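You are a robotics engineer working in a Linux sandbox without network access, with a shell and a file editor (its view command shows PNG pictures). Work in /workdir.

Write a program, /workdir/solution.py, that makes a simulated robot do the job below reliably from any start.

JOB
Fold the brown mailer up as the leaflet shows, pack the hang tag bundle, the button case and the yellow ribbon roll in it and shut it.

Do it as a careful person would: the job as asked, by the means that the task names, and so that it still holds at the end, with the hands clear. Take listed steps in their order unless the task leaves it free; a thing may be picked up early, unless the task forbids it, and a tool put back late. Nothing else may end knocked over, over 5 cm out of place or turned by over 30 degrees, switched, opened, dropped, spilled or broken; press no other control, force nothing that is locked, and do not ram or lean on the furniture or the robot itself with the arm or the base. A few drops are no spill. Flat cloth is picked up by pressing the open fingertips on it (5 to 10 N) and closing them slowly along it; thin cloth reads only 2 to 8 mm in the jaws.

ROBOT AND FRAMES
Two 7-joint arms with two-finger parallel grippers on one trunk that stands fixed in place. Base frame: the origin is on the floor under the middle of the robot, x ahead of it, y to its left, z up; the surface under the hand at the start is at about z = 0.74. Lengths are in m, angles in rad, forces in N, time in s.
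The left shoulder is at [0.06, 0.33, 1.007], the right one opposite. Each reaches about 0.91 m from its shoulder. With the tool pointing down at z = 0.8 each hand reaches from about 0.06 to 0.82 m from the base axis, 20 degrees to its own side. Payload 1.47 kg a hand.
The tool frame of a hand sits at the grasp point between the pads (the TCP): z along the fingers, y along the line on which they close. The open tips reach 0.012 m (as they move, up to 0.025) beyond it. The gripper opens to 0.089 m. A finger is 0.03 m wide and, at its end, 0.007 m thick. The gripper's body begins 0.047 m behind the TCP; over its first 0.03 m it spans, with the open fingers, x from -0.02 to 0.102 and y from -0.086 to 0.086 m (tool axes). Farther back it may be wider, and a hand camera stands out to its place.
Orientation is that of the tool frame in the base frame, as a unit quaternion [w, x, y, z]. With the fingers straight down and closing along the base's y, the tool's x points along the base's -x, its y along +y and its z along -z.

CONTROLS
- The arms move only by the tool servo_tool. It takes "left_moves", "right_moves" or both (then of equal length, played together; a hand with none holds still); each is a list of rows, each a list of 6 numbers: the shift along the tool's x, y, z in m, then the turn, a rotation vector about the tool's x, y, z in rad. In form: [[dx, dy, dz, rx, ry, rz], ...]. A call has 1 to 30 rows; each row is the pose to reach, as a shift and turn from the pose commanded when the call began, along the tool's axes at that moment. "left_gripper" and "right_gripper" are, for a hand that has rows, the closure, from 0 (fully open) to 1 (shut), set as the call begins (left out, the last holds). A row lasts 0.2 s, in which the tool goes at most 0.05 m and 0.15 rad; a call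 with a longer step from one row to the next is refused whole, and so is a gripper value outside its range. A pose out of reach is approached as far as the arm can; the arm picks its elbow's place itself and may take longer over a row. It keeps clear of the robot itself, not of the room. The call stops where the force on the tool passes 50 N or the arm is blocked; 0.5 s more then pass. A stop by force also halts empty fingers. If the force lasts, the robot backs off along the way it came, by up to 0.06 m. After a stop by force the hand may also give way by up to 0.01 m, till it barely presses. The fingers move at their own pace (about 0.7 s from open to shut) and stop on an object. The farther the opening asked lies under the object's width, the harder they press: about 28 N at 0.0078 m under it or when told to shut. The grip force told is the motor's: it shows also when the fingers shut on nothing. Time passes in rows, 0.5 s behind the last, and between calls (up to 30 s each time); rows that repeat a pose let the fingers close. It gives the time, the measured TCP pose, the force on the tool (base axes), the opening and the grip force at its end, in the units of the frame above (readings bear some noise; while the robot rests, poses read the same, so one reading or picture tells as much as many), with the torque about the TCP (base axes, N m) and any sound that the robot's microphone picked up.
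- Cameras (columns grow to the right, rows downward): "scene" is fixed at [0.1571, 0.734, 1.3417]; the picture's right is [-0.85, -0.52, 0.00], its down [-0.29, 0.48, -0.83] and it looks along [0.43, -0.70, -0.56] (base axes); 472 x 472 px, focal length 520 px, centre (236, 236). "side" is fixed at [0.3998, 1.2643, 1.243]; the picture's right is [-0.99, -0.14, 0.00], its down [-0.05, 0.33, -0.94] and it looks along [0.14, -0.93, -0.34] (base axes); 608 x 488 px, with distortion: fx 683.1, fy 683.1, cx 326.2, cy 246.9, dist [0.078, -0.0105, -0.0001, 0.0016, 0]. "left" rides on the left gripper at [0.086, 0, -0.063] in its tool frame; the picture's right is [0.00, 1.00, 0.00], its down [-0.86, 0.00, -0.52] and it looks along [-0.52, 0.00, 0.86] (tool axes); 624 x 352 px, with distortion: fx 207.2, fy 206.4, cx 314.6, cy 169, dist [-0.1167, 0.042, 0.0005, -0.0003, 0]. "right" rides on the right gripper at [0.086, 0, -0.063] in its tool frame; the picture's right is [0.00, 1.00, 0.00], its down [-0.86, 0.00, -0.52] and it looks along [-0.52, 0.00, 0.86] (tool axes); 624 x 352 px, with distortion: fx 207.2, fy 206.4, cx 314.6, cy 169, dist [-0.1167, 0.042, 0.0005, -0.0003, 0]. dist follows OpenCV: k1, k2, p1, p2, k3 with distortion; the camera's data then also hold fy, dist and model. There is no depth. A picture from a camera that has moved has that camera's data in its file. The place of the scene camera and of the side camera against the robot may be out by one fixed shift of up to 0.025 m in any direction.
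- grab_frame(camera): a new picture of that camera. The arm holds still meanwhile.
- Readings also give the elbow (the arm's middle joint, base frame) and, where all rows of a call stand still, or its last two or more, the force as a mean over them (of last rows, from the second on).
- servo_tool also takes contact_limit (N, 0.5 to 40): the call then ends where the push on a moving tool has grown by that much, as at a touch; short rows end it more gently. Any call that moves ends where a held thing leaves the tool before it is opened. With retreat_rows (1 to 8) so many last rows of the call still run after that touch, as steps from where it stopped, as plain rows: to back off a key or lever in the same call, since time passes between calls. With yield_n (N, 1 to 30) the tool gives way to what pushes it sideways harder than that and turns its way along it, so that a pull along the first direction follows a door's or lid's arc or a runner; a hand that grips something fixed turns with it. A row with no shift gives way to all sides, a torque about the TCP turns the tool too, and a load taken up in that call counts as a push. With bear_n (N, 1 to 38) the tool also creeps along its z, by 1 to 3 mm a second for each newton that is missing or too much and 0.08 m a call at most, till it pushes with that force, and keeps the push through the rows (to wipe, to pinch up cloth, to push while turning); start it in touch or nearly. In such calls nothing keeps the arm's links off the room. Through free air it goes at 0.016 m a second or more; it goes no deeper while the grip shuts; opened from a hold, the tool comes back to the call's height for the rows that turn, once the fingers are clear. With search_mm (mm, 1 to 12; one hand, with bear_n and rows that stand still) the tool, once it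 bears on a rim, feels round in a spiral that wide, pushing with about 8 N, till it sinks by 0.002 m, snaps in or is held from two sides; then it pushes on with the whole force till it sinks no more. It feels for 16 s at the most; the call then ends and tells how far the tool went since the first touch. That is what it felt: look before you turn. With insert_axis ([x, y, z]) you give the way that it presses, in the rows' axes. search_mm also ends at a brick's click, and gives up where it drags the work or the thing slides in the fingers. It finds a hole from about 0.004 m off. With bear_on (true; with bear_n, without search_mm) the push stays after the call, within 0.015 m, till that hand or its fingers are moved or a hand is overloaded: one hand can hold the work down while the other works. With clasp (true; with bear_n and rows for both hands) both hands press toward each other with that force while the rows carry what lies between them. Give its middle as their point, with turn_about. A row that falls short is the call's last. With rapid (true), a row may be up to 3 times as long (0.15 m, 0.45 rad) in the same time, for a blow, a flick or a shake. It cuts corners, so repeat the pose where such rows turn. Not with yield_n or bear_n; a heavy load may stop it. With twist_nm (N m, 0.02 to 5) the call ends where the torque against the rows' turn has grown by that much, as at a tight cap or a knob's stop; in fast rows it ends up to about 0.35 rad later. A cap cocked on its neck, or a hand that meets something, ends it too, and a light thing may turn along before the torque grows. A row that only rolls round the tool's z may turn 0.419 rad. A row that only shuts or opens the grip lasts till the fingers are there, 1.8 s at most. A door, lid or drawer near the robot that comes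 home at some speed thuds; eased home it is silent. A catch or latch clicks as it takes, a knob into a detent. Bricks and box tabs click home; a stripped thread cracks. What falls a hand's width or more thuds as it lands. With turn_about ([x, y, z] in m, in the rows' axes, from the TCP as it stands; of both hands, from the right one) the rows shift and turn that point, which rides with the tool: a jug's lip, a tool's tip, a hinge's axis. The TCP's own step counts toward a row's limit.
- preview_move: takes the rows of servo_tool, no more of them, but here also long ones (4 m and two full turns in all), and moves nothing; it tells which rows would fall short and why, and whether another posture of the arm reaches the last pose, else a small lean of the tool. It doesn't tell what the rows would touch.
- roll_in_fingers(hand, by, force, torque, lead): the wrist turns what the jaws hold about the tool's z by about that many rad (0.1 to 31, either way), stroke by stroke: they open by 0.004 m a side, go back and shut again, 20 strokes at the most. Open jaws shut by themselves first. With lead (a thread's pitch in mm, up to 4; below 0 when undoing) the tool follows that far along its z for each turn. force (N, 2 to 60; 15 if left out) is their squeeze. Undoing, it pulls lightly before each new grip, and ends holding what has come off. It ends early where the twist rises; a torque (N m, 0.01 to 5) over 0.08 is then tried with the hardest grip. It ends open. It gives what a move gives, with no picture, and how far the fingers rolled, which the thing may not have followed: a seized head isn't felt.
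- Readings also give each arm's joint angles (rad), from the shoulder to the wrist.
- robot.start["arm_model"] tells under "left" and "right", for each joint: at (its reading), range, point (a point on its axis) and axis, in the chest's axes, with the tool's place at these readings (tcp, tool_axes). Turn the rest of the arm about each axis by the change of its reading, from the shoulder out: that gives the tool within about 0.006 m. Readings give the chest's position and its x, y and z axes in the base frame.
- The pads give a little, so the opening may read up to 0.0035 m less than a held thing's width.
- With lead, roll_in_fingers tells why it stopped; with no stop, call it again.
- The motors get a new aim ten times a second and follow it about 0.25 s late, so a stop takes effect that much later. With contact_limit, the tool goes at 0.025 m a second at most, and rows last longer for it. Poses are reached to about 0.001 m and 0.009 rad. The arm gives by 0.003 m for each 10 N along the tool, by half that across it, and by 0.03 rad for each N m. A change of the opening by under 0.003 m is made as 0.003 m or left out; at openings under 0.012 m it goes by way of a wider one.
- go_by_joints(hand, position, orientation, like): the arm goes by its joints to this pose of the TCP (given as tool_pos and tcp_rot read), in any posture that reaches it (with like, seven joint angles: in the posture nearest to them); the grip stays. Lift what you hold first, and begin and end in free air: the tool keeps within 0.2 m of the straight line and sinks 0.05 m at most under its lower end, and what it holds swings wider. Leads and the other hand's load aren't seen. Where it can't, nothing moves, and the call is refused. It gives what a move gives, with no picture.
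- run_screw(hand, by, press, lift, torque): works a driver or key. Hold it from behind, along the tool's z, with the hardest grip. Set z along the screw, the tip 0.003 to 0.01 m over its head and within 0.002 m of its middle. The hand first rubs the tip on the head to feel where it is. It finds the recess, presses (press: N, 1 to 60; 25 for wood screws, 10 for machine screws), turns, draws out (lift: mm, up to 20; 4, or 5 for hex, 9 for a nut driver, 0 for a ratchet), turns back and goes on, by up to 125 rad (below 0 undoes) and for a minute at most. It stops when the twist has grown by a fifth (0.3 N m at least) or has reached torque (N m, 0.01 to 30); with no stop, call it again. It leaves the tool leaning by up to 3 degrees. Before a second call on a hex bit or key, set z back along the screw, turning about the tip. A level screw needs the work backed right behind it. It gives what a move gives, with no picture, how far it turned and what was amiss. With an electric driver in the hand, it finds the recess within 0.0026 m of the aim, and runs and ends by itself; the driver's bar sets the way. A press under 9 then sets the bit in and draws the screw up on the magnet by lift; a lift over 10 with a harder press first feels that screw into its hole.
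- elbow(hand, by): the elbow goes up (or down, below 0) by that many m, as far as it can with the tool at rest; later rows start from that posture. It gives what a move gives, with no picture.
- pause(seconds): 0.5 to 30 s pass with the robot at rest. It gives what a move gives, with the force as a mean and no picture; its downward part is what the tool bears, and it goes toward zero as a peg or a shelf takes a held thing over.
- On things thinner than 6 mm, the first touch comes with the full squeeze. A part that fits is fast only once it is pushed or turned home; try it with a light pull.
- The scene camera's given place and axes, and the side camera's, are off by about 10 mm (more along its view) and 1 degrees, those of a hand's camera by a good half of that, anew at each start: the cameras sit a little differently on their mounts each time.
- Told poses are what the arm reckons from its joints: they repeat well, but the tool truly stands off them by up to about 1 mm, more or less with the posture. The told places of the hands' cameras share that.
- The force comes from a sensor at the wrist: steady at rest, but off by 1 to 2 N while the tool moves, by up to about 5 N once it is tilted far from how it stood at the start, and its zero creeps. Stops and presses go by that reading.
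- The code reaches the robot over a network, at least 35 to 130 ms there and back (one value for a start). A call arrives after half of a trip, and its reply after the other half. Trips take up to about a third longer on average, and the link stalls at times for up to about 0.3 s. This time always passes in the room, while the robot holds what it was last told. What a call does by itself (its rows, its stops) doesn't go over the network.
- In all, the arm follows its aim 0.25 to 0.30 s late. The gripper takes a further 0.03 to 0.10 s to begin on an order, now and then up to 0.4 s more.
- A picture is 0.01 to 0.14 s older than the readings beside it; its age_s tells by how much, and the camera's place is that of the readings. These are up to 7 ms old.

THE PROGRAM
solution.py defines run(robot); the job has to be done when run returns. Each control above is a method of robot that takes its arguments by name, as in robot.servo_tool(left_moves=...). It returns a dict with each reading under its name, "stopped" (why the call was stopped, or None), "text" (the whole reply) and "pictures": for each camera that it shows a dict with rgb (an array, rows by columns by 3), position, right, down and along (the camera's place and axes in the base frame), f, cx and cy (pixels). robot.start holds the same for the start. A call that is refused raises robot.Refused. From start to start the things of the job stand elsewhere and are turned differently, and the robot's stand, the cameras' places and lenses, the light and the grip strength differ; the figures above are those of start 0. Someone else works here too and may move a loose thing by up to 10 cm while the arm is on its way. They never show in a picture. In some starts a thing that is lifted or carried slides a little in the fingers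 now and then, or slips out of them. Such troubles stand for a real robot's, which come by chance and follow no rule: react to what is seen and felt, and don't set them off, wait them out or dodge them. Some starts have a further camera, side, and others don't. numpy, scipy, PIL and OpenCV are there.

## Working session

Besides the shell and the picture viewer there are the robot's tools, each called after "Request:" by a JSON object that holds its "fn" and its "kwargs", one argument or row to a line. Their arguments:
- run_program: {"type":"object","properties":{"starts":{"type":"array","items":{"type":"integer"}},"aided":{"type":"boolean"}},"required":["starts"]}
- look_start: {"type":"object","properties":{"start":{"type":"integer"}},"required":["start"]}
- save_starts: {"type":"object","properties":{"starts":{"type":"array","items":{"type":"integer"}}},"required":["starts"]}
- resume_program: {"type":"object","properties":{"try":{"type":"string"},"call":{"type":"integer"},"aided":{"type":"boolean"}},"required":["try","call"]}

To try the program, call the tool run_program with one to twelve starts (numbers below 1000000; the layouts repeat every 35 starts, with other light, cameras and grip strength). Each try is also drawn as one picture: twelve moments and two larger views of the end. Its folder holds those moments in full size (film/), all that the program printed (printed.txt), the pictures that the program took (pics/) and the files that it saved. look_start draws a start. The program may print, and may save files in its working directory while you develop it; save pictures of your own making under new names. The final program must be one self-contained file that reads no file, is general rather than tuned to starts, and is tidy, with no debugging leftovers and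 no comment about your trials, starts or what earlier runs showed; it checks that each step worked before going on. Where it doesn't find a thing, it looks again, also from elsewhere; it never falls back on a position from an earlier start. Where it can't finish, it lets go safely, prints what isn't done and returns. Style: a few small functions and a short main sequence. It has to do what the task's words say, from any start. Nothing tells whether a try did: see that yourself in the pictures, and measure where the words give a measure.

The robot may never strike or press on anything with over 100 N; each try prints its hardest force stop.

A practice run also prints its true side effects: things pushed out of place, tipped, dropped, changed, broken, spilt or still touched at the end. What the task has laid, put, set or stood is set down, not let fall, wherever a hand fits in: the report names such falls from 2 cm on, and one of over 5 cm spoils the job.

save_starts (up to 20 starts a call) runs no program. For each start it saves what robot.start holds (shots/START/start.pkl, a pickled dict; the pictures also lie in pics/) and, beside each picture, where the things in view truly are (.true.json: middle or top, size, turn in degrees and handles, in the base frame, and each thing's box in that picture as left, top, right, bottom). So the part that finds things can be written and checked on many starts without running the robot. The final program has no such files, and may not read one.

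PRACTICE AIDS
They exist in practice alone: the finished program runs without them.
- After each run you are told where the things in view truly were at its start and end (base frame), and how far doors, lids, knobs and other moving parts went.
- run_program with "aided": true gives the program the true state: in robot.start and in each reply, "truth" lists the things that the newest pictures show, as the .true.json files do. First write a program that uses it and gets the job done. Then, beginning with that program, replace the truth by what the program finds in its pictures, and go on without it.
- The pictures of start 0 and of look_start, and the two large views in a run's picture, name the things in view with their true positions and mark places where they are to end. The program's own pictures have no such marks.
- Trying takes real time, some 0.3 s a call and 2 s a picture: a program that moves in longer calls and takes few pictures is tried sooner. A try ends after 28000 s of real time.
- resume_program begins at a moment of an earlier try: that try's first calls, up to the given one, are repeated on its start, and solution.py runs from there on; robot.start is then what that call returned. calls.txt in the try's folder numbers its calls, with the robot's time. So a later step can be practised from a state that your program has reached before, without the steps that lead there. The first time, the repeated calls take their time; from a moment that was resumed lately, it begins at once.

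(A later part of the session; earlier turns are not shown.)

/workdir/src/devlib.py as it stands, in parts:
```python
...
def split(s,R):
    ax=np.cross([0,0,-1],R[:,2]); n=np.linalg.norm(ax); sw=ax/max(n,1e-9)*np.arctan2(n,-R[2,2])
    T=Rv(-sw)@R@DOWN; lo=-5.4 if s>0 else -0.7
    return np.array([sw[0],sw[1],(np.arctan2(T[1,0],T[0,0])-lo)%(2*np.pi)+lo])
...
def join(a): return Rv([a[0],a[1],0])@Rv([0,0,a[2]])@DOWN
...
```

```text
truly, at the end (base frame, m): brown mailer middle [0.505, 0.027, 0.741], turned -82.0 degrees; hang tag bundle middle [0.506, 0.025, 0.751], turned 7.0 degrees; brown mailer inside top [0.509, 0.027, 0.743], turned -82.0 degrees; button case middle [0.51, 0.025, 0.767], turned -173.0 degrees; yellow ribbon roll middle [0.501, 0.024, 0.784], turned 83.0 degrees; brown mailer right wall top middle [0.517, -0.063, 0.804], turned to 93.5 degrees (shut 90.0, open 0.0); brown mailer left wall top middle [0.493, 0.116, 0.804], turned to 93.5 degrees (shut 90.0, open 0.0); brown mailer right lid wing middle [0.517, -0.055, 0.78], turned to 89.0 degrees (shut 90.0, open 0.0); brown mailer left lid wing middle [0.494, 0.108, 0.78], turned to 89.0 degrees (shut 90.0, open 0.0); brown mailer lid middle [0.505, 0.027, 0.803], turned to 90.4 degrees (shut 90.0, open 0.0); brown mailer right outer wall middle [0.518, -0.066, 0.773], turned to 89.6 degrees (shut 90.0, open 0.0); brown mailer left outer wall middle [0.493, 0.119, 0.773], turned to 89.6 degrees (shut 90.0, open 0.0); brown mailer right inner wall middle [0.517, -0.059, 0.773], turned to 85.8 degrees (shut 90.0, open 0.0); brown mailer right front ear middle [0.485, -0.067, 0.772], turned to 89.5 degrees (shut 90.0, open 0.0); brown mailer left inner wall middle [0.494, 0.112, 0.773], turned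 to 85.8 degrees (shut 90.0, open 0.0); brown mailer left back ear middle [0.525, 0.12, 0.771], turned to 89.5 degrees (shut 90.0, open 0.0)
truly, parts that move: brown mailer right inner wall turns from 90 (shut) to 0 (open) degrees: 0 at the start, 0 to 105 on the way, 85.8 at the end; brown mailer right wall top turns from 90 (shut) to 0 (open) degrees: 0 at the start, -0.6 to 94.9 on the way, 93.5 at the end; brown mailer right outer wall turns from 90 (shut) to 0 (open) degrees: -0 at the start, -0 to 90.4 on the way, 89.6 at the end; brown mailer right front ear turns from 90 (shut) to 0 (open) degrees: -0 at the start, -4.6 to 142.5 on the way, 89.5 at the end; brown mailer left front ear turns from 90 (shut) to 0 (open) degrees: -0 at the start, -4.6 to 151.3 on the way, 89.5 at the end; brown mailer front wall turns from 90 (shut) to 0 (open) degrees: 0 at the start, 0 to 137 on the way, 89.2 at the end; brown mailer right back ear turns from 90 (shut) to 0 (open) degrees: 0 at the start, -3.9 to 145.3 on the way, 89.5 at the end; brown mailer left outer wall turns from 90 (shut) to 0 (open) degrees: -0 at the start, -0.1 to 90.4 on the way, 89.6 at the end
The mailer is folded, packed and shut.

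start 59: the program ran to its end; ended at 955 s after 413 calls; force stops 0; side effects: none; picture: runs/061_start59/film.png
truly, at the start (base frame, m): brown mailer middle [0.471, 0.033, 0.741], turned -63.0 degrees; hang tag bundle middle [0.392, -0.304, 0.748], turned 55.0 degrees; brown mailer inside top [0.474, 0.035, 0.743], turned -63.0 degrees; button case middle [0.433, 0.349, 0.748], turned -38.0 degrees; yellow ribbon roll middle [0.621, -0.221, 0.748], turned 151.0 degrees; brown mailer left back ear middle [0.498, 0.177, 0.741], turned to 0.0 degrees (shut 90.0, open 0.0); brown mailer left lid wing middle [0.584, 0.208, 0.741], turned to 0.0 degrees (shut 90.0, open 0.0); brown mailer left outer wall middle [0.414, 0.144, 0.741], turned to -0.0 degrees (shut 90.0, open 0.0); brown mailer left wall top middle [0.399, 0.176, 0.741], turned to 0.0 degrees (shut 90.0, open 0.0); brown mailer left inner wall middle [0.383, 0.206, 0.741], turned to 0.0 degrees (shut 90.0, open 0.0); brown mailer back wall middle [0.552, 0.074, 0.741], turned to -0.0 degrees (shut 90.0, open 0.0); brown mailer lid middle [0.631, 0.114, 0.741], turned to -0.0 degrees (shut 90.0, open 0.0); brown mailer left front ear middle [0.339, 0.096, 0.741], turned to -0.0 degrees (shut 90.0, open 0.0); brown mailer right front ear middle [0.444, -0.111, 0.741], turned to -0.0 degrees (shut 90.0, open 0.0); brown mailer tuck flap middle [0.707, 0.152, 0.741], turned to -0.0 degrees (shut 90.0, open 0.0); brown mailer front wall middle [0.39, -0.008, 0.741], turned to 0.0 degrees (shut 90.0, open 0.0)
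truly, at the end (base frame, m): brown mailer middle [0.51, 0.027, 0.741], turned -86.0 degrees; hang tag bundle middle [0.501, 0.028, 0.751], turned -176.0 degrees; brown mailer inside top [0.514, 0.027, 0.743], turned -86.0 degrees; button case middle [0.512, 0.027, 0.767], turned -177.0 degrees; yellow ribbon roll middle [0.505, 0.027, 0.784], turned -122.0 degrees; brown mailer right wall top middle [0.516, -0.064, 0.804], turned to 92.3 degrees (shut 90.0, open 0.0); brown mailer left wall top middle [0.505, 0.117, 0.804], turned to 94.3 degrees (shut 90.0, open 0.0); brown mailer right lid wing middle [0.516, -0.056, 0.779], turned to 89.0 degrees (shut 90.0, open 0.0); brown mailer left lid wing middle [0.506, 0.109, 0.779], turned to 88.5 degrees (shut 90.0, open 0.0); brown mailer lid middle [0.511, 0.027, 0.803], turned to 90.5 degrees (shut 90.0, open 0.0); brown mailer right outer wall middle [0.516, -0.067, 0.773], turned to 89.6 degrees (shut 90.0, open 0.0); brown mailer right inner wall middle [0.516, -0.06, 0.773], turned to 87.0 degrees (shut 90.0, open 0.0); brown mailer left outer wall middle [0.505, 0.12, 0.773], turned to 89.6 degrees (shut 90.0, open 0.0); brown mailer right front ear middle [0.483, -0.065, 0.772], turned to 89.5 degrees (shut 90.0, open 0.0); brown mailer left inner wall middle [0.505, 0.113, 0.773], turned to 85.5 degrees (shut 90.0, open 0.0); brown mailer left back ear middle [0.537, 0.118, 0.771], turned to 89.5 degrees (shut 90.0, open 0.0)
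truly, parts that move: brown mailer left back ear turns from 90 (shut) to 0 (open) degrees: 0 at the start, -1.2 to 142.8 on the way, 89.5 at the end; brown mailer left lid wing turns from 90 (shut) to 0 (open) degrees: 0 at the start, 0 to 94.2 on the way, 88.5 at the end; brown mailer left outer wall turns from 90 (shut) to 0 (open) degrees: -0 at the start, -0.1 to 90.4 on the way, 89.6 at the end; brown mailer left wall top turns from 90 (shut) to 0 (open) degrees: 0 at the start, -0.5 to 99.3 on the way, 94.3 at the end; brown mailer left inner wall turns from 90 (shut) to 0 (open) degrees: 0 at the start, 0 to 108 on the way, 85.5 at the end; brown mailer back wall turns from 90 (shut) to 0 (open) degrees: -0 at the start, -0.6 to 91.6 on the way, 91.2 at the end; brown mailer lid turns from 90 (shut) to 0 (open) degrees: -0 at the start, -12.5 to 90.5 on the way, 90.5 at the end; brown mailer left front ear turns from 90 (shut) to 0 (open) degrees: -0 at the start, -5.6 to 146.3 on the way, 89.5 at the end
The mailer is folded, packed and shut.

start 62: the program ran to its end; ended at 1048 s after 448 calls; force stops 0; side effects: none; picture: runs/061_start62/film.png
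truly, at the start (base frame, m): brown mailer middle [0.443, 0.021, 0.741], turned -62.0 degrees; hang tag bundle middle [0.536, -0.345, 0.748], turned 51.0 degrees; brown mailer inside top [0.447, 0.023, 0.743], turned -62.0 degrees; button case middle [0.598, 0.29, 0.748], turned -30.0 degrees; yellow ribbon roll middle [0.735, -0.193, 0.748], turned 65.0 degrees; brown mailer left back ear middle [0.468, 0.166, 0.741], turned to 0.0 degrees (shut 90.0, open 0.0); brown mailer left outer wall middle [0.385, 0.132, 0.741], turned to -0.0 degrees (shut 90.0, open 0.0); brown mailer left wall top middle [0.369, 0.163, 0.741], turned to 0.0 degrees (shut 90.0, open 0.0); brown mailer left inner wall middle [0.353, 0.193, 0.741], turned to 0.0 degrees (shut 90.0, open 0.0); brown mailer left lid wing middle [0.554, 0.198, 0.741], turned to 0.0 degrees (shut 90.0, open 0.0); brown mailer right front ear middle [0.418, -0.123, 0.741], turned to -0.0 degrees (shut 90.0, open 0.0); brown mailer back wall middle [0.524, 0.063, 0.741], turned to -0.0 degrees (shut 90.0, open 0.0); brown mailer left front ear middle [0.31, 0.083, 0.741], turned to -0.0 degrees (shut 90.0, open 0.0); brown mailer right wall top middle [0.517, -0.12, 0.741], turned to 0.0 degrees (shut 90.0, open 0.0); brown mailer right inner wall middle [0.533, -0.151, 0.741], turned to 0.0 degrees (shut 90.0, open 0.0); brown mailer right outer wall middle [0.501, -0.089, 0.741], turned to -0.0 degrees (shut 90.0, open 0.0)
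truly, at the end (base frame, m): brown mailer middle [0.516, 0.023, 0.741], turned -89.0 degrees; hang tag bundle middle [0.512, 0.022, 0.751], turned -178.0 degrees; brown mailer inside top [0.52, 0.023, 0.743], turned -89.0 degrees; button case middle [0.524, 0.022, 0.767], turned -178.0 degrees; yellow ribbon roll middle [0.517, 0.021, 0.784], turned 162.0 degrees; brown mailer right wall top middle [0.517, -0.068, 0.804], turned to 94.9 degrees (shut 90.0, open 0.0); brown mailer left wall top middle [0.514, 0.113, 0.804], turned to 94.9 degrees (shut 90.0, open 0.0); brown mailer right lid wing middle [0.517, -0.06, 0.78], turned to 88.0 degrees (shut 90.0, open 0.0); brown mailer left lid wing middle [0.514, 0.105, 0.78], turned to 88.0 degrees (shut 90.0, open 0.0); brown mailer lid middle [0.516, 0.023, 0.803], turned to 90.4 degrees (shut 90.0, open 0.0); brown mailer right outer wall middle [0.517, -0.071, 0.773], turned to 89.6 degrees (shut 90.0, open 0.0); brown mailer left outer wall middle [0.514, 0.116, 0.773], turned to 89.6 degrees (shut 90.0, open 0.0); brown mailer right inner wall middle [0.517, -0.064, 0.773], turned to 85.5 degrees (shut 90.0, open 0.0); brown mailer left inner wall middle [0.514, 0.109, 0.773], turned to 85.5 degrees (shut 90.0, open 0.0); brown mailer right front ear middle [0.484, -0.068, 0.772], turned to 89.5 degrees (shut 90.0, open 0.0); brown mailer right back ear middle [0.55, -0.067, 0.771], turned to 89.5 degrees (shut 90.0, open 0.0)
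truly, parts that move: brown mailer left back ear turns from 90 (shut) to 0 (open) degrees: 0 at the start, -1.2 to 148.4 on the way, 89.5 at the end; brown mailer left outer wall turns from 90 (shut) to 0 (open) degrees: -0 at the start, -0.1 to 90.4 on the way, 89.6 at the end; brown mailer left wall top turns from 90 (shut) to 0 (open) degrees: 0 at the start, -0.4 to 99.4 on the way, 94.9 at the end; brown mailer left inner wall turns from 90 (shut) to 0 (open) degrees: 0 at the start, 0 to 110.1 on the way, 85.5 at the end; brown mailer left lid wing turns from 90 (shut) to 0 (open) degrees: 0 at the start, -0.1 to 91.8 on the way, 88 at the end; brown mailer right front ear turns from 90 (shut) to 0 (open) degrees: -0 at the start, -6.9 to 146.4 on the way, 89.5 at the end; brown mailer back wall turns from 90 (shut) to 0 (open) degrees: -0 at the start, -0.7 to 91.3 on the way, 91.2 at the end; brown mailer left front ear turns from 90 (shut) to 0 (open) degrees: -0 at the start, -6.9 to 146.1 on the way, 89.5 at the end
The mailer is folded, packed and shut.

start 65: the program ran to its end; ended at 924 s after 394 calls; force stops 0; side effects: none; picture: runs/061_start65/film.png
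truly, at the start (base frame, m): brown mailer middle [0.563, -0.113, 0.741], turned -69.0 degrees; hang tag bundle middle [0.449, -0.359, 0.748], turned -114.0 degrees; brown mailer inside top [0.567, -0.111, 0.743], turned -69.0 degrees; button case middle [0.568, 0.331, 0.748], turned -14.0 degrees; yellow ribbon roll middle [0.595, -0.448, 0.748], turned 97.0 degrees; brown mailer left inner wall middle [0.495, 0.069, 0.741], turned to 0.0 degrees (shut 90.0, open 0.0); brown mailer right front ear middle [0.52, -0.253, 0.741], turned to -0.0 degrees (shut 90.0, open 0.0); brown mailer left wall top middle [0.507, 0.037, 0.741], turned to 0.0 degrees (shut 90.0, open 0.0); brown mailer left outer wall middle [0.519, 0.004, 0.741], turned to -0.0 degrees (shut 90.0, open 0.0); brown mailer front wall middle [0.478, -0.145, 0.741], turned to 0.0 degrees (shut 90.0, open 0.0); brown mailer left front ear middle [0.439, -0.036, 0.741], turned to -0.0 degrees (shut 90.0, open 0.0); brown mailer left back ear middle [0.605, 0.027, 0.741], turned to 0.0 degrees (shut 90.0, open 0.0); brown mailer right outer wall middle [0.607, -0.23, 0.741], turned to -0.0 degrees (shut 90.0, open 0.0); brown mailer right wall top middle [0.619, -0.263, 0.741], turned to 0.0 degrees (shut 90.0, open 0.0); brown mailer right inner wall middle [0.631, -0.295, 0.741], turned to 0.0 degrees (shut 90.0, open 0.0); brown mailer left lid wing middle [0.694, 0.049, 0.741], turned to 0.0 degrees (shut 90.0, open 0.0)
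truly, at the end (base frame, m): brown mailer middle [0.507, 0.025, 0.741], turned -88.0 degrees; hang tag bundle middle [0.51, 0.024, 0.751], turned 3.0 degrees; brown mailer inside top [0.511, 0.025, 0.743], turned -88.0 degrees; button case middle [0.512, 0.024, 0.767], turned -177.0 degrees; yellow ribbon roll middle [0.504, 0.024, 0.784], turned -176.0 degrees; brown mailer right wall top middle [0.51, -0.065, 0.804], turned to 92.2 degrees (shut 90.0, open 0.0); brown mailer left wall top middle [0.505, 0.115, 0.804], turned to 94.9 degrees (shut 90.0, open 0.0); brown mailer left lid wing middle [0.505, 0.107, 0.779], turned to 88.0 degrees (shut 90.0, open 0.0); brown mailer right lid wing middle [0.51, -0.058, 0.779], turned to 89.0 degrees (shut 90.0, open 0.0); brown mailer lid middle [0.507, 0.025, 0.803], turned to 90.5 degrees (shut 90.0, open 0.0); brown mailer right outer wall middle [0.51, -0.069, 0.773], turned to 89.6 degrees (shut 90.0, open 0.0); brown mailer left outer wall middle [0.505, 0.118, 0.773], turned to 89.6 degrees (shut 90.0, open 0.0); brown mailer right inner wall middle [0.509, -0.062, 0.773], turned to 87.1 degrees (shut 90.0, open 0.0); brown mailer left inner wall middle [0.505, 0.112, 0.773], turned to 85.4 degrees (shut 90.0, open 0.0); brown mailer right front ear middle [0.476, -0.066, 0.772], turned to 89.5 degrees (shut 90.0, open 0.0); brown mailer left back ear middle [0.537, 0.116, 0.771], turned to 89.5 degrees (shut 90.0, open 0.0)
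truly, parts that move: brown mailer left inner wall turns from 90 (shut) to 0 (open) degrees: 0 at the start, 0 to 108 on the way, 85.4 at the end; brown mailer right front ear turns from 90 (shut) to 0 (open) degrees: -0 at the start, -5.9 to 147.4 on the way, 89.5 at the end; brown mailer left wall top turns from 90 (shut) to 0 (open) degrees: 0 at the start, -0.4 to 99.5 on the way, 94.9 at the end; brown mailer left outer wall turns from 90 (shut) to 0 (open) degrees: -0 at the start, -0.1 to 90.4 on the way, 89.6 at the end; brown mailer front wall turns from 90 (shut) to 0 (open) degrees: 0 at the start, 0 to 137.7 on the way, 89.1 at the end; brown mailer left front ear turns from 90 (shut) to 0 (open) degrees: -0 at the start, -5.9 to 147 on the way, 89.5 at the end; brown mailer left back ear turns from 90 (shut) to 0 (open) degrees: 0 at the start, -1.2 to 146.7 on the way, 89.5 at the end; brown mailer right outer wall turns from 90 (shut) to 0 (open) degrees: -0 at the start, -0 to 90.5 on the way, 89.6 at the end
The mailer is folded, packed and shut.

start 67: the program ran to its end; ended at 974 s after 420 calls; force stops 0; side effects: none; picture: runs/061_start67/film.png
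truly, at the start (base frame, m): brown mailer middle [0.578, -0.11, 0.741], turned -106.0 degrees; hang tag bundle middle [0.726, -0.415, 0.748], turned -76.0 degrees; brown mailer inside top [0.582, -0.111, 0.743], turned -106.0 degrees; button case middle [0.648, 0.261, 0.748], turned 130.0 degrees; yellow ribbon roll middle [0.83, -0.357, 0.748], turned 139.0 degrees; brown mailer right inner wall middle [0.523, -0.296, 0.741], turned to 0.0 degrees (shut 90.0, open 0.0); brown mailer right wall top middle [0.533, -0.263, 0.741], turned to 0.0 degrees (shut 90.0, open 0.0); brown mailer right outer wall middle [0.543, -0.229, 0.741], turned to -0.0 degrees (shut 90.0, open 0.0); brown mailer right front ear middle [0.46, -0.196, 0.741], turned to -0.0 degrees (shut 90.0, open 0.0); brown mailer right back ear middle [0.631, -0.246, 0.741], turned to 0.0 degrees (shut 90.0, open 0.0); brown mailer front wall middle [0.492, -0.084, 0.741], turned to 0.0 degrees (shut 90.0, open 0.0); brown mailer right lid wing middle [0.721, -0.262, 0.741], turned to 0.0 degrees (shut 90.0, open 0.0); brown mailer back wall middle [0.665, -0.135, 0.741], turned to -0.0 degrees (shut 90.0, open 0.0); brown mailer left front ear middle [0.526, 0.027, 0.741], turned to -0.0 degrees (shut 90.0, open 0.0); brown mailer lid middle [0.75, -0.161, 0.741], turned to -0.0 degrees (shut 90.0, open 0.0); brown mailer left outer wall middle [0.614, 0.01, 0.741], turned to -0.0 degrees (shut 90.0, open 0.0)
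truly, at the end (base frame, m): brown mailer middle [0.553, 0.025, 0.741], turned -89.0 degrees; hang tag bundle middle [0.556, 0.024, 0.751], turned 0.0 degrees; brown mailer inside top [0.557, 0.025, 0.743], turned -89.0 degrees; button case middle [0.558, 0.024, 0.767], turned 1.0 degrees; yellow ribbon roll middle [0.551, 0.023, 0.784], turned -128.0 degrees; brown mailer right wall top middle [0.554, -0.065, 0.804], turned to 90.8 degrees (shut 90.0, open 0.0); brown mailer left wall top middle [0.552, 0.115, 0.804], turned to 93.7 degrees (shut 90.0, open 0.0); brown mailer right lid wing middle [0.554, -0.058, 0.779], turned to 89.0 degrees (shut 90.0, open 0.0); brown mailer left lid wing middle [0.553, 0.107, 0.779], turned to 89.0 degrees (shut 90.0, open 0.0); brown mailer lid middle [0.553, 0.025, 0.803], turned to 90.7 degrees (shut 90.0, open 0.0); brown mailer right outer wall middle [0.554, -0.069, 0.773], turned to 89.6 degrees (shut 90.0, open 0.0); brown mailer left outer wall middle [0.552, 0.118, 0.773], turned to 89.6 degrees (shut 90.0, open 0.0); brown mailer right inner wall middle [0.554, -0.062, 0.773], turned to 88.5 degrees (shut 90.0, open 0.0); brown mailer left inner wall middle [0.552, 0.111, 0.773], turned to 85.7 degrees (shut 90.0, open 0.0); brown mailer right front ear middle [0.521, -0.066, 0.772], turned to 89.5 degrees (shut 90.0, open 0.0); brown mailer left front ear middle [0.519, 0.115, 0.772], turned to 89.5 degrees (shut 90.0, open 0.0)
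truly, parts that move: brown mailer right inner wall turns from 90 (shut) to 0 (open) degrees: 0 at the start, 0 to 109.3 on the way, 88.5 at the end; brown mailer right wall top turns from 90 (shut) to 0 (open) degrees: 0 at the start, -0.5 to 93 on the way, 90.8 at the end; brown mailer right outer wall turns from 90 (shut) to 0 (open) degrees: -0 at the start, -0.2 to 90.4 on the way, 89.6 at the end; brown mailer right front ear turns from 90 (shut) to 0 (open) degrees: -0 at the start, -5 to 146.2 on the way, 89.5 at the end; brown mailer right back ear turns from 90 (shut) to 0 (open) degrees: 0 at the start, -3.5 to 147 on the way, 89.5 at the end; brown mailer front wall turns from 90 (shut) to 0 (open) degrees: 0 at the start, -0.4 to 137.2 on the way, 89.2 at the end; brown mailer right lid wing turns from 90 (shut) to 0 (open) degrees: 0 at the start, -0.2 to 93.6 on the way, 89 at the end; brown mailer back wall turns from 90 (shut) to 0 (open) degrees: -0 at the start, -0.6 to 91.3 on the way, 91.2 at the end
The mailer is folded, packed and shut.

start 68: the program ran to its end; ended at 991 s after 423 calls; force stops 0; side effects: none; picture: runs/061_start68/film.png
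truly, at the start (base frame, m): brown mailer middle [0.428, -0.004, 0.741], turned -92.0 degrees; hang tag bundle middle [0.49, -0.325, 0.748], turned -37.0 degrees; brown mailer inside top [0.432, -0.005, 0.743], turned -92.0 degrees; button case middle [0.498, 0.416, 0.748], turned 152.0 degrees; yellow ribbon roll middle [0.59, -0.217, 0.748], turned -40.0 degrees; brown mailer left inner wall middle [0.435, 0.19, 0.741], turned to 0.0 degrees (shut 90.0, open 0.0); brown mailer left wall top middle [0.434, 0.155, 0.741], turned to 0.0 degrees (shut 90.0, open 0.0); brown mailer left outer wall middle [0.433, 0.12, 0.741], turned to -0.0 degrees (shut 90.0, open 0.0); brown mailer left back ear middle [0.521, 0.108, 0.741], turned to 0.0 degrees (shut 90.0, open 0.0); brown mailer left lid wing middle [0.612, 0.094, 0.741], turned to 0.0 degrees (shut 90.0, open 0.0); brown mailer left front ear middle [0.343, 0.115, 0.741], turned to -0.0 degrees (shut 90.0, open 0.0); brown mailer right inner wall middle [0.42, -0.198, 0.741], turned to 0.0 degrees (shut 90.0, open 0.0); brown mailer right wall top middle [0.421, -0.164, 0.741], turned to 0.0 degrees (shut 90.0, open 0.0); brown mailer right outer wall middle [0.423, -0.129, 0.741], turned to -0.0 degrees (shut 90.0, open 0.0); brown mailer right front ear middle [0.334, -0.117, 0.741], turned to -0.0 degrees (shut 90.0, open 0.0); brown mailer right back ear middle [0.512, -0.124, 0.741], turned to 0.0 degrees (shut 90.0, open 0.0)
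truly, at the end (base frame, m): brown mailer middle [0.505, 0.023, 0.741], turned -88.0 degrees; hang tag bundle middle [0.493, 0.022, 0.751], turned -177.0 degrees; brown mailer inside top [0.509, 0.023, 0.743], turned -88.0 degrees; button case middle [0.501, 0.023, 0.767], turned 2.0 degrees; yellow ribbon roll middle [0.497, 0.022, 0.784], turned 49.0 degrees; brown mailer right wall top middle [0.508, -0.067, 0.804], turned to 92.2 degrees (shut 90.0, open 0.0); brown mailer left wall top middle [0.503, 0.113, 0.804], turned to 93.8 degrees (shut 90.0, open 0.0); brown mailer right lid wing middle [0.508, -0.06, 0.779], turned to 89.0 degrees (shut 90.0, open 0.0); brown mailer left lid wing middle [0.503, 0.105, 0.779], turned to 89.0 degrees (shut 90.0, open 0.0); brown mailer lid middle [0.506, 0.023, 0.803], turned to 90.5 degrees (shut 90.0, open 0.0); brown mailer right outer wall middle [0.508, -0.071, 0.773], turned to 89.6 degrees (shut 90.0, open 0.0); brown mailer left outer wall middle [0.503, 0.116, 0.773], turned to 89.6 degrees (shut 90.0, open 0.0); brown mailer right inner wall middle [0.508, -0.064, 0.773], turned to 87.2 degrees (shut 90.0, open 0.0); brown mailer left inner wall middle [0.503, 0.109, 0.773], turned to 85.6 degrees (shut 90.0, open 0.0); brown mailer right front ear middle [0.475, -0.068, 0.772], turned to 89.5 degrees (shut 90.0, open 0.0); brown mailer left back ear middle [0.535, 0.114, 0.771], turned to 89.5 degrees (shut 90.0, open 0.0)
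truly, parts that move: brown mailer left inner wall turns from 90 (shut) to 0 (open) degrees: 0 at the start, 0 to 108.5 on the way, 85.6 at the end; brown mailer left wall top turns from 90 (shut) to 0 (open) degrees: 0 at the start, -0.5 to 99.4 on the way, 93.8 at the end; brown mailer left outer wall turns from 90 (shut) to 0 (open) degrees: -0 at the start, -0.1 to 90.4 on the way, 89.6 at the end; brown mailer left back ear turns from 90 (shut) to 0 (open) degrees: 0 at the start, -1.2 to 145.9 on the way, 89.5 at the end; brown mailer left lid wing turns from 90 (shut) to 0 (open) degrees: 0 at the start, -0.3 to 93.8 on the way, 89 at the end; brown mailer left front ear turns from 90 (shut) to 0 (open) degrees: -0 at the start, -6 to 148.8 on the way, 89.5 at the end; brown mailer right inner wall turns from 90 (shut) to 0 (open) degrees: 0 at the start, 0 to 110 on the way, 87.2 at the end; brown mailer right wall top turns from 90 (shut) to 0 (open) degrees: 0 at the start, -0.6 to 94 on the way, 92.2 at the end
The mailer is folded, packed and shut.

start 77: the program ran to its end; ended at 994 s after 412 calls; force stops 0; side effects: none; picture: runs/061_start77/film.png
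truly, at the start (base frame, m): brown mailer middle [0.428, -0.006, 0.741], turned -125.0 degrees; hang tag bundle middle [0.42, -0.389, 0.748], turned -70.0 degrees; brown mailer inside top [0.431, -0.009, 0.743], turned -125.0 degrees; button case middle [0.52, 0.343, 0.748], turned 16.0 degrees; yellow ribbon roll middle [0.433, -0.28, 0.748], turned 171.0 degrees; brown mailer left front ear middle [0.421, 0.14, 0.741], turned to -0.0 degrees (shut 90.0, open 0.0); brown mailer left outer wall middle [0.499, 0.096, 0.741], turned to -0.0 degrees (shut 90.0, open 0.0); brown mailer left wall top middle [0.52, 0.124, 0.741], turned to 0.0 degrees (shut 90.0, open 0.0); brown mailer left inner wall middle [0.539, 0.152, 0.741], turned to 0.0 degrees (shut 90.0, open 0.0); brown mailer front wall middle [0.354, 0.045, 0.741], turned to 0.0 degrees (shut 90.0, open 0.0); brown mailer left back ear middle [0.567, 0.037, 0.741], turned to 0.0 degrees (shut 90.0, open 0.0); brown mailer right back ear middle [0.434, -0.153, 0.741], turned to 0.0 degrees (shut 90.0, open 0.0); brown mailer right lid wing middle [0.514, -0.196, 0.741], turned to 0.0 degrees (shut 90.0, open 0.0); brown mailer back wall middle [0.502, -0.059, 0.741], turned to -0.0 degrees (shut 90.0, open 0.0); brown mailer right wall top middle [0.336, -0.137, 0.741], turned to 0.0 degrees (shut 90.0, open 0.0); brown mailer right inner wall middle [0.316, -0.165, 0.741], turned to 0.0 degrees (shut 90.0, open 0.0)
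truly, at the end (base frame, m): brown mailer middle [0.497, 0.021, 0.741], turned -89.0 degrees; hang tag bundle middle [0.498, 0.022, 0.751], turned 1.0 degrees; brown mailer inside top [0.501, 0.021, 0.743], turned -89.0 degrees; button case middle [0.499, 0.02, 0.767], turned -179.0 degrees; yellow ribbon roll middle [0.492, 0.022, 0.784], turned -104.0 degrees; brown mailer right wall top middle [0.498, -0.069, 0.804], turned to 92.3 degrees (shut 90.0, open 0.0); brown mailer left wall top middle [0.495, 0.111, 0.804], turned to 94.8 degrees (shut 90.0, open 0.0); brown mailer right lid wing middle [0.499, -0.061, 0.779], turned to 89.0 degrees (shut 90.0, open 0.0); brown mailer left lid wing middle [0.496, 0.104, 0.779], turned to 88.4 degrees (shut 90.0, open 0.0); brown mailer lid middle [0.497, 0.021, 0.803], turned to 90.6 degrees (shut 90.0, open 0.0); brown mailer right outer wall middle [0.498, -0.072, 0.773], turned to 89.6 degrees (shut 90.0, open 0.0); brown mailer left outer wall middle [0.495, 0.115, 0.773], turned to 89.6 degrees (shut 90.0, open 0.0); brown mailer right inner wall middle [0.498, -0.065, 0.773], turned to 87.0 degrees (shut 90.0, open 0.0); brown mailer left inner wall middle [0.495, 0.108, 0.773], turned to 85.1 degrees (shut 90.0, open 0.0); brown mailer right front ear middle [0.465, -0.07, 0.772], turned to 89.5 degrees (shut 90.0, open 0.0); brown mailer left front ear middle [0.462, 0.111, 0.772], turned to 89.5 degrees (shut 90.0, open 0.0)
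truly, parts that move: brown mailer left front ear turns from 90 (shut) to 0 (open) degrees: -0 at the start, -4 to 153.8 on the way, 89.5 at the end; brown mailer left outer wall turns from 90 (shut) to 0 (open) degrees: -0 at the start, -0.2 to 90.4 on the way, 89.6 at the end; brown mailer left wall top turns from 90 (shut) to 0 (open) degrees: 0 at the start, -0.5 to 99.5 on the way, 94.8 at the end; brown mailer left inner wall turns from 90 (shut) to 0 (open) degrees: 0 at the start, 0 to 107.9 on the way, 85.1 at the end; brown mailer front wall turns from 90 (shut) to 0 (open) degrees: 0 at the start, 0 to 136.6 on the way, 89.2 at the end; brown mailer left back ear turns from 90 (shut) to 0 (open) degrees: 0 at the start, -1.2 to 149.6 on the way, 89.5 at the end; brown mailer right back ear turns from 90 (shut) to 0 (open) degrees: 0 at the start, -3.7 to 144.9 on the way, 89.5 at the end; brown mailer right lid wing turns from 90 (shut) to 0 (open) degrees: 0 at the start, -0.1 to 94.5 on the way, 89 at the end
The mailer is folded, packed and shut.
```

View /workdir/runs/061_start58/film.png

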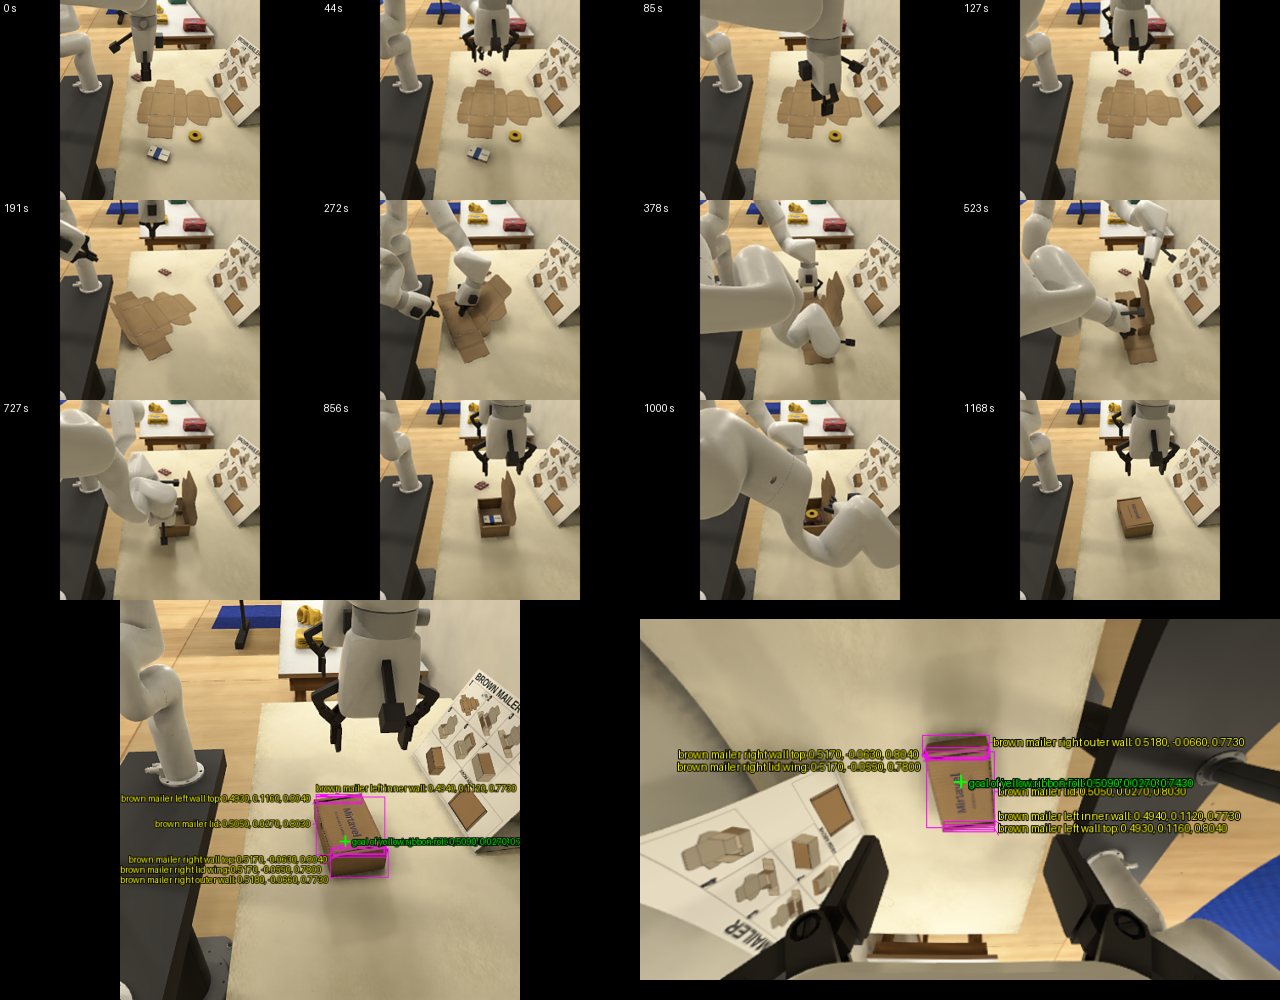

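```bash
cd /workdir; ls runs/061_start58; for d in runs/061_start*; do echo "$d: $(cat $d/printed.txt | tr '\n' ' ') | $(wc -l < $d/calls.txt) calls"; done; sed -n 1,12p runs/061_start58/calls.txt; grep -il -E 'left the tool|thud' runs/061_start*/calls.txt; cmp <(cat parts/[0-9]_*.py) solution.py && echo same
```

```text
calls.txt
film
film.png
pics
printed.txt
solution.py
runs/061_start35: The mailer is folded, packed and shut.  | 396 calls
runs/061_start40: The mailer is folded, packed and shut.  | 426 calls
runs/061_start44: The mailer is folded, packed and shut.  | 426 calls
runs/061_start47: The mailer is folded, packed and shut.  | 409 calls
runs/061_start48: The mailer is folded, packed and shut.  | 432 calls
runs/061_start58: The mailer is folded, packed and shut.  | 497 calls
runs/061_start59: The mailer is folded, packed and shut.  | 413 calls
runs/061_start62: The mailer is folded, packed and shut.  | 448 calls
runs/061_start65: The mailer is folded, packed and shut.  | 394 calls
runs/061_start67: The mailer is folded, packed and shut.  | 420 calls
runs/061_start68: The mailer is folded, packed and shut.  | 423 calls
runs/061_start77: The mailer is folded, packed and shut.  | 412 calls
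1 1.5 s go_by_joints
2 2.9 s go_by_joints
3 3.0 s grab_frame
4 3.2 s grab_frame
5 10.4 s servo_tool
6 14.8 s servo_tool
7 16.4 s go_by_joints
8 17.6 s go_by_joints
9 17.8 s grab_frame
10 18.0 s grab_frame
11 26.8 s servo_tool
12 28.7 s servo_tool
same
```

```bash
cd /workdir; python3 - <<'E'
import glob,re
for d in sorted(glob.glob('runs/061_start*')):
    L=[l.split() for l in open(d+'/calls.txt')]
    pics=sorted(glob.glob(d+'/pics/*.png'))
    s='';i=0;last=0;out=[]
    while i<len(L):
        if L[i][3]=='grab_frame':
            if i+1<len(L) and L[i+1][3]=='grab_frame':
                t=float(L[i][1]); out.append(f'{s}[{t-last:.0f}]'); s=''; last=t; i+=1
            else: s+='p'
        i+=1
    print(d[-2:],' '.join(out))
E
ls runs/061_start58/pics | head -100 | tr '\n' ' '; cat tools/lk.py | head -40
```

```text
35 [3] [15] pppppp[74] [29] [36] [42] [44] [48] [16] [59] [64] [88] [36] [81] pp[44] pp[45] pp[47] [6] [42] [82] [51]
40 [4] [16] pppppppppppp[141] [23] [35] [41] [43] [48] [18] [63] [60] [88] [35] [79] pp[44] pp[45] pp[44] [4] [39] [80] [51]
44 [4] [12] ppppppppp[102] [33] [30] [35] [41] [43] [47] [16] [62] [62] [90] [34] [80] pp[45] pp[44] pp[45] [6] [38] [79] [51]
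47 [4] [13] ppppppppp[90] [32] [34] [41] [43] [47] [18] [62] [60] [92] [32] [79] pp[44] pp[45] pp[42] [2] [35] [79] [50]
48 [4] [12] ppppppppp[94] [32] [34] [35] [42] [42] [48] [17] [62] [59] [87] [15] [34] [80] pp[44] pp[43] pp[44] [6] [38] [81] [50]
58 [3] [15] ppppppppp[115] [29] [36] [42] [44] [49] [18] [63] [64] [79] [88] [16] [35] [82] pp[43] pp[38] ppppp[51] pp[37] ppp[47] [4] [37] [83] [52]
59 [4] [14] ppppppppp[98] [27] [35] [40] [43] [48] [19] [63] [61] [85] [35] [76] pp[44] pp[43] pp[46] [6] [38] [80] [51]
62 [3] [16] ppppppppp[102] [24] [36] [42] [43] [49] [17] [64] [62] [91] [35] [79] pp[45] pp[44] pp[40] pppppp[71] [5] [39] [85] [53]
65 [4] [12] pppppp[62] [27] [35] [42] [45] [48] [16] [60] [60] [86] [35] [80] pp[43] pp[47] pp[46] [6] [38] [78] [53]
67 [3] [11] pppppppppp[84] [29] [23] [35] [41] [44] [47] [17] [59] [61] [84] [16] [34] [79] pp[46] pp[44] pp[42] [4] [37] [81] [52]
68 [4] [16] pppppppppppp[131] [25] [37] [44] [43] [47] [17] [60] [60] [88] [35] [78] pp[46] pp[45] pp[43] [4] [38] [80] [51]
77 [3] [16] pppppp[63] [31] [36] [41] [46] [50] [18] [61] [63] [89] [34] [83] pp[24] p[21] pp[43] pp[45] pp[47] [5] [39] [84] [53]
000_left.json 000_left.png 000_right.json 000_right.png 000_scene.json 000_scene.png 000_side.json 000_side.png 003_left.json 003_left.png 004_right.json 004_right.png 011_left.json 011_left.png 012_right.json 012_right.png 016_left.json 016_left.png 018_left.json 018_left.png 029_left.json 029_left.png 038_right.json 038_right.png 041_right.json 041_right.png 051_right.json 051_right.png 061_right.json 061_right.png 063_right.json 063_right.png 075_right.json 075_right.png 082_left.json 082_left.png 083_right.json 083_right.png 098_left.json 098_left.png 099_right.json 099_right.png 115_left.json 115_left.png 116_right.json 116_right.png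 135_left.json 135_left.png 136_right.json 136_right.png 154_left.json 154_left.png 155_right.json 155_right.png 174_left.json 174_left.png 175_right.json 175_right.png 184_left.json 184_left.png 185_right.json 185_right.png 210_left.json 210_left.png 211_right.json 211_right.png 236_left.json 236_left.png 237_right.json 237_right.png 270_left.json 270_left.png 271_right.json 271_right.png 309_left.json 309_left.png 310_right.json 310_right.png 319_left.json 319_left.png 320_right.json 320_right.png 334_left.json 334_left.png 335_right.json 335_right.png 372_left.json 372_left.png 373_right.json 373_right.png 376_right.json 376_right.png 378_right.json 378_right.png 392_left.json 392_left.png 393_right.json 393_right.png 396_left.json 396_left.png """lk.py RUNDIR i [i..]: replay saved looks, draw overlays; no index: list all"""
import sys,pickle; sys.path.insert(0,'/workdir/tools')
from tv import *
def load(L):
    V=[View(p,h,L['mounts'][1 if c=='right' else -1]) for c,p,h in L['pics']]
    for v in V: v.find_card(L['edge'])
    return V
def draw(L,V,b):
    return np.hstack([overlay(v,b,cv2.undistort(p['rgb'],v.lens,np.array(p['dist'])))[:, 220:1030] for v,(c,p,h) in zip(V,L['pics'])])
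if __name__=='__main__':
    LL=pickle.load(open(f'/workdir/runs/{sys.argv[1]}/looks.pkl','rb')); ims=[]
    for i in map(int,sys.argv[2:]) if sys.argv[2:] else range(1,len(LL)):
        L=LL[i]; V=load(L); b=locate(Mailer(*L['prior']).moved(folds=L['folds']),V,list(L['folds'] or {}))
        print(i,f'{overlap(b,V):.2f}',b.place,{n:round(b.folds[n]) for n in L['folds'] or {}}); ims.append(draw(L,V,b))
    if sys.argv[2:]: cv2.imwrite('/workdir/view/a.png',np.vstack(ims))
```

```bash
cd /workdir; cat > tools/sheet.py <<'E'
"""sheet.py RUNDIR lo hi [cols]: contact sheet of the program's own pictures"""
import sys,glob,cv2,numpy as np,os
d=sys.argv[1]; lo,hi=int(sys.argv[2]),int(sys.argv[3]); c=int(sys.argv[4]) if sys.argv[4:] else 4
fs=[f for f in sorted(glob.glob(f'/workdir/runs/{d}/pics/*.png')) if lo<=int(os.path.basename(f)[:3])<=hi]
ims=[]
for f in fs:
    im=cv2.resize(cv2.imread(f),(416,235),interpolation=cv2.INTER_AREA)
    cv2.putText(im,os.path.basename(f)[:-4],(4,16),0,0.55,(0,0,255),2); ims.append(im)
ims+=[np.zeros_like(ims[0])]*(-len(ims)%c)
cv2.imwrite('/workdir/view/a.png',np.vstack([np.hstack(ims[i:i+c]) for i in range(0,len(ims),c)])); print(len(fs))
E
python3 tools/sheet.py 061_start58 270 450; sed -n '236,310p' runs/061_start58/calls.txt | awk '{printf "%s:%s%s ",$1,$2,($4=="servo_tool"?"":"("substr($4,1,4)")")}'; echo;  sed -n '372,450p' runs/061_start58/calls.txt | awk '{printf "%s:%s%s ",$1,$2,($4=="servo_tool"?"":"("substr($4,1,4)")")}'
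```

```text
27
236:575.1 237:579.0 238:580.5 239:584.3 240:586.1 241:587.2 242:591.9 243:595.4 244:598.4 245:601.9 246:603.2 247:605.0 248:606.9 249:608.2 250:609.5 251:610.8 252:612.7 253:614.8 254:617.5 255:620.2 256:621.5 257:623.9 258:626.6 259:628.0 260:632.7 261:634.2 262:640.0(go_b) 263:642.3 264:642.4(grab) 265:642.5(grab) 266:646.3 267:648.0 268:650.0 269:651.1 270:653.2 271:656.1 272:658.1 273:658.2(grab) 274:658.4(grab) 275:665.4 276:666.7 277:668.4 278:670.5 279:675.2 280:679.2 281:681.7 282:683.8 283:685.0 284:689.7 285:691.0 286:693.2 287:693.4(grab) 288:693.6(grab) 289:698.4(go_b) 290:703.3(go_b) 291:706.2 292:707.9 293:709.9 294:711.6 295:713.2 296:714.7 297:718.6 298:720.1 299:723.8 300:727.3 301:728.2 302:729.5 303:730.8 304:732.0 305:733.9 306:735.7 307:737.6 308:739.6 309:741.9 310:743.2 
372:875.6 373:875.7(grab) 374:877.1 375:877.2(grab) 376:879.4 377:881.5 378:882.5 379:883.8 380:886.9 381:888.2 382:891.1 383:893.0 384:896.3 385:901.0 386:904.5 387:906.9 388:907.0(grab) 389:907.1(grab) 390:914.7 391:917.6 392:917.7(grab) 393:919.2 394:919.3(grab) 395:921.7 396:923.8 397:925.0 398:928.0 399:928.9 400:930.8 401:932.7 402:937.5 403:942.1 404:944.2 405:944.3(grab) 406:944.5(grab) 407:948.7 408:949.7 409:949.9(grab) 410:954.7 411:957.6 412:957.7(grab) 413:959.1 414:959.2(grab) 415:961.6 416:963.9 417:965.2 418:968.2 419:971.5 420:972.5 421:975.5 422:977.4 423:980.7 424:985.4 425:989.0 426:990.9 427:991.0(grab) 428:991.1(grab) 429:994.6 430:994.7(grab) 431:994.8(grab) 432:1000.2 433:1002.1 434:1004.2 435:1008.9 436:1013.6 437:1016.9 438:1019.4 439:1021.2 440:1022.7 441:1024.0 442:1026.1 443:1029.6(go_b) 444:1031.9 445:1032.0(grab) 446:1032.2(grab) 447:1039.7(go_b) 448:1044.0(go_b) 449:1045.2 450:1046.5(elbo) 
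```

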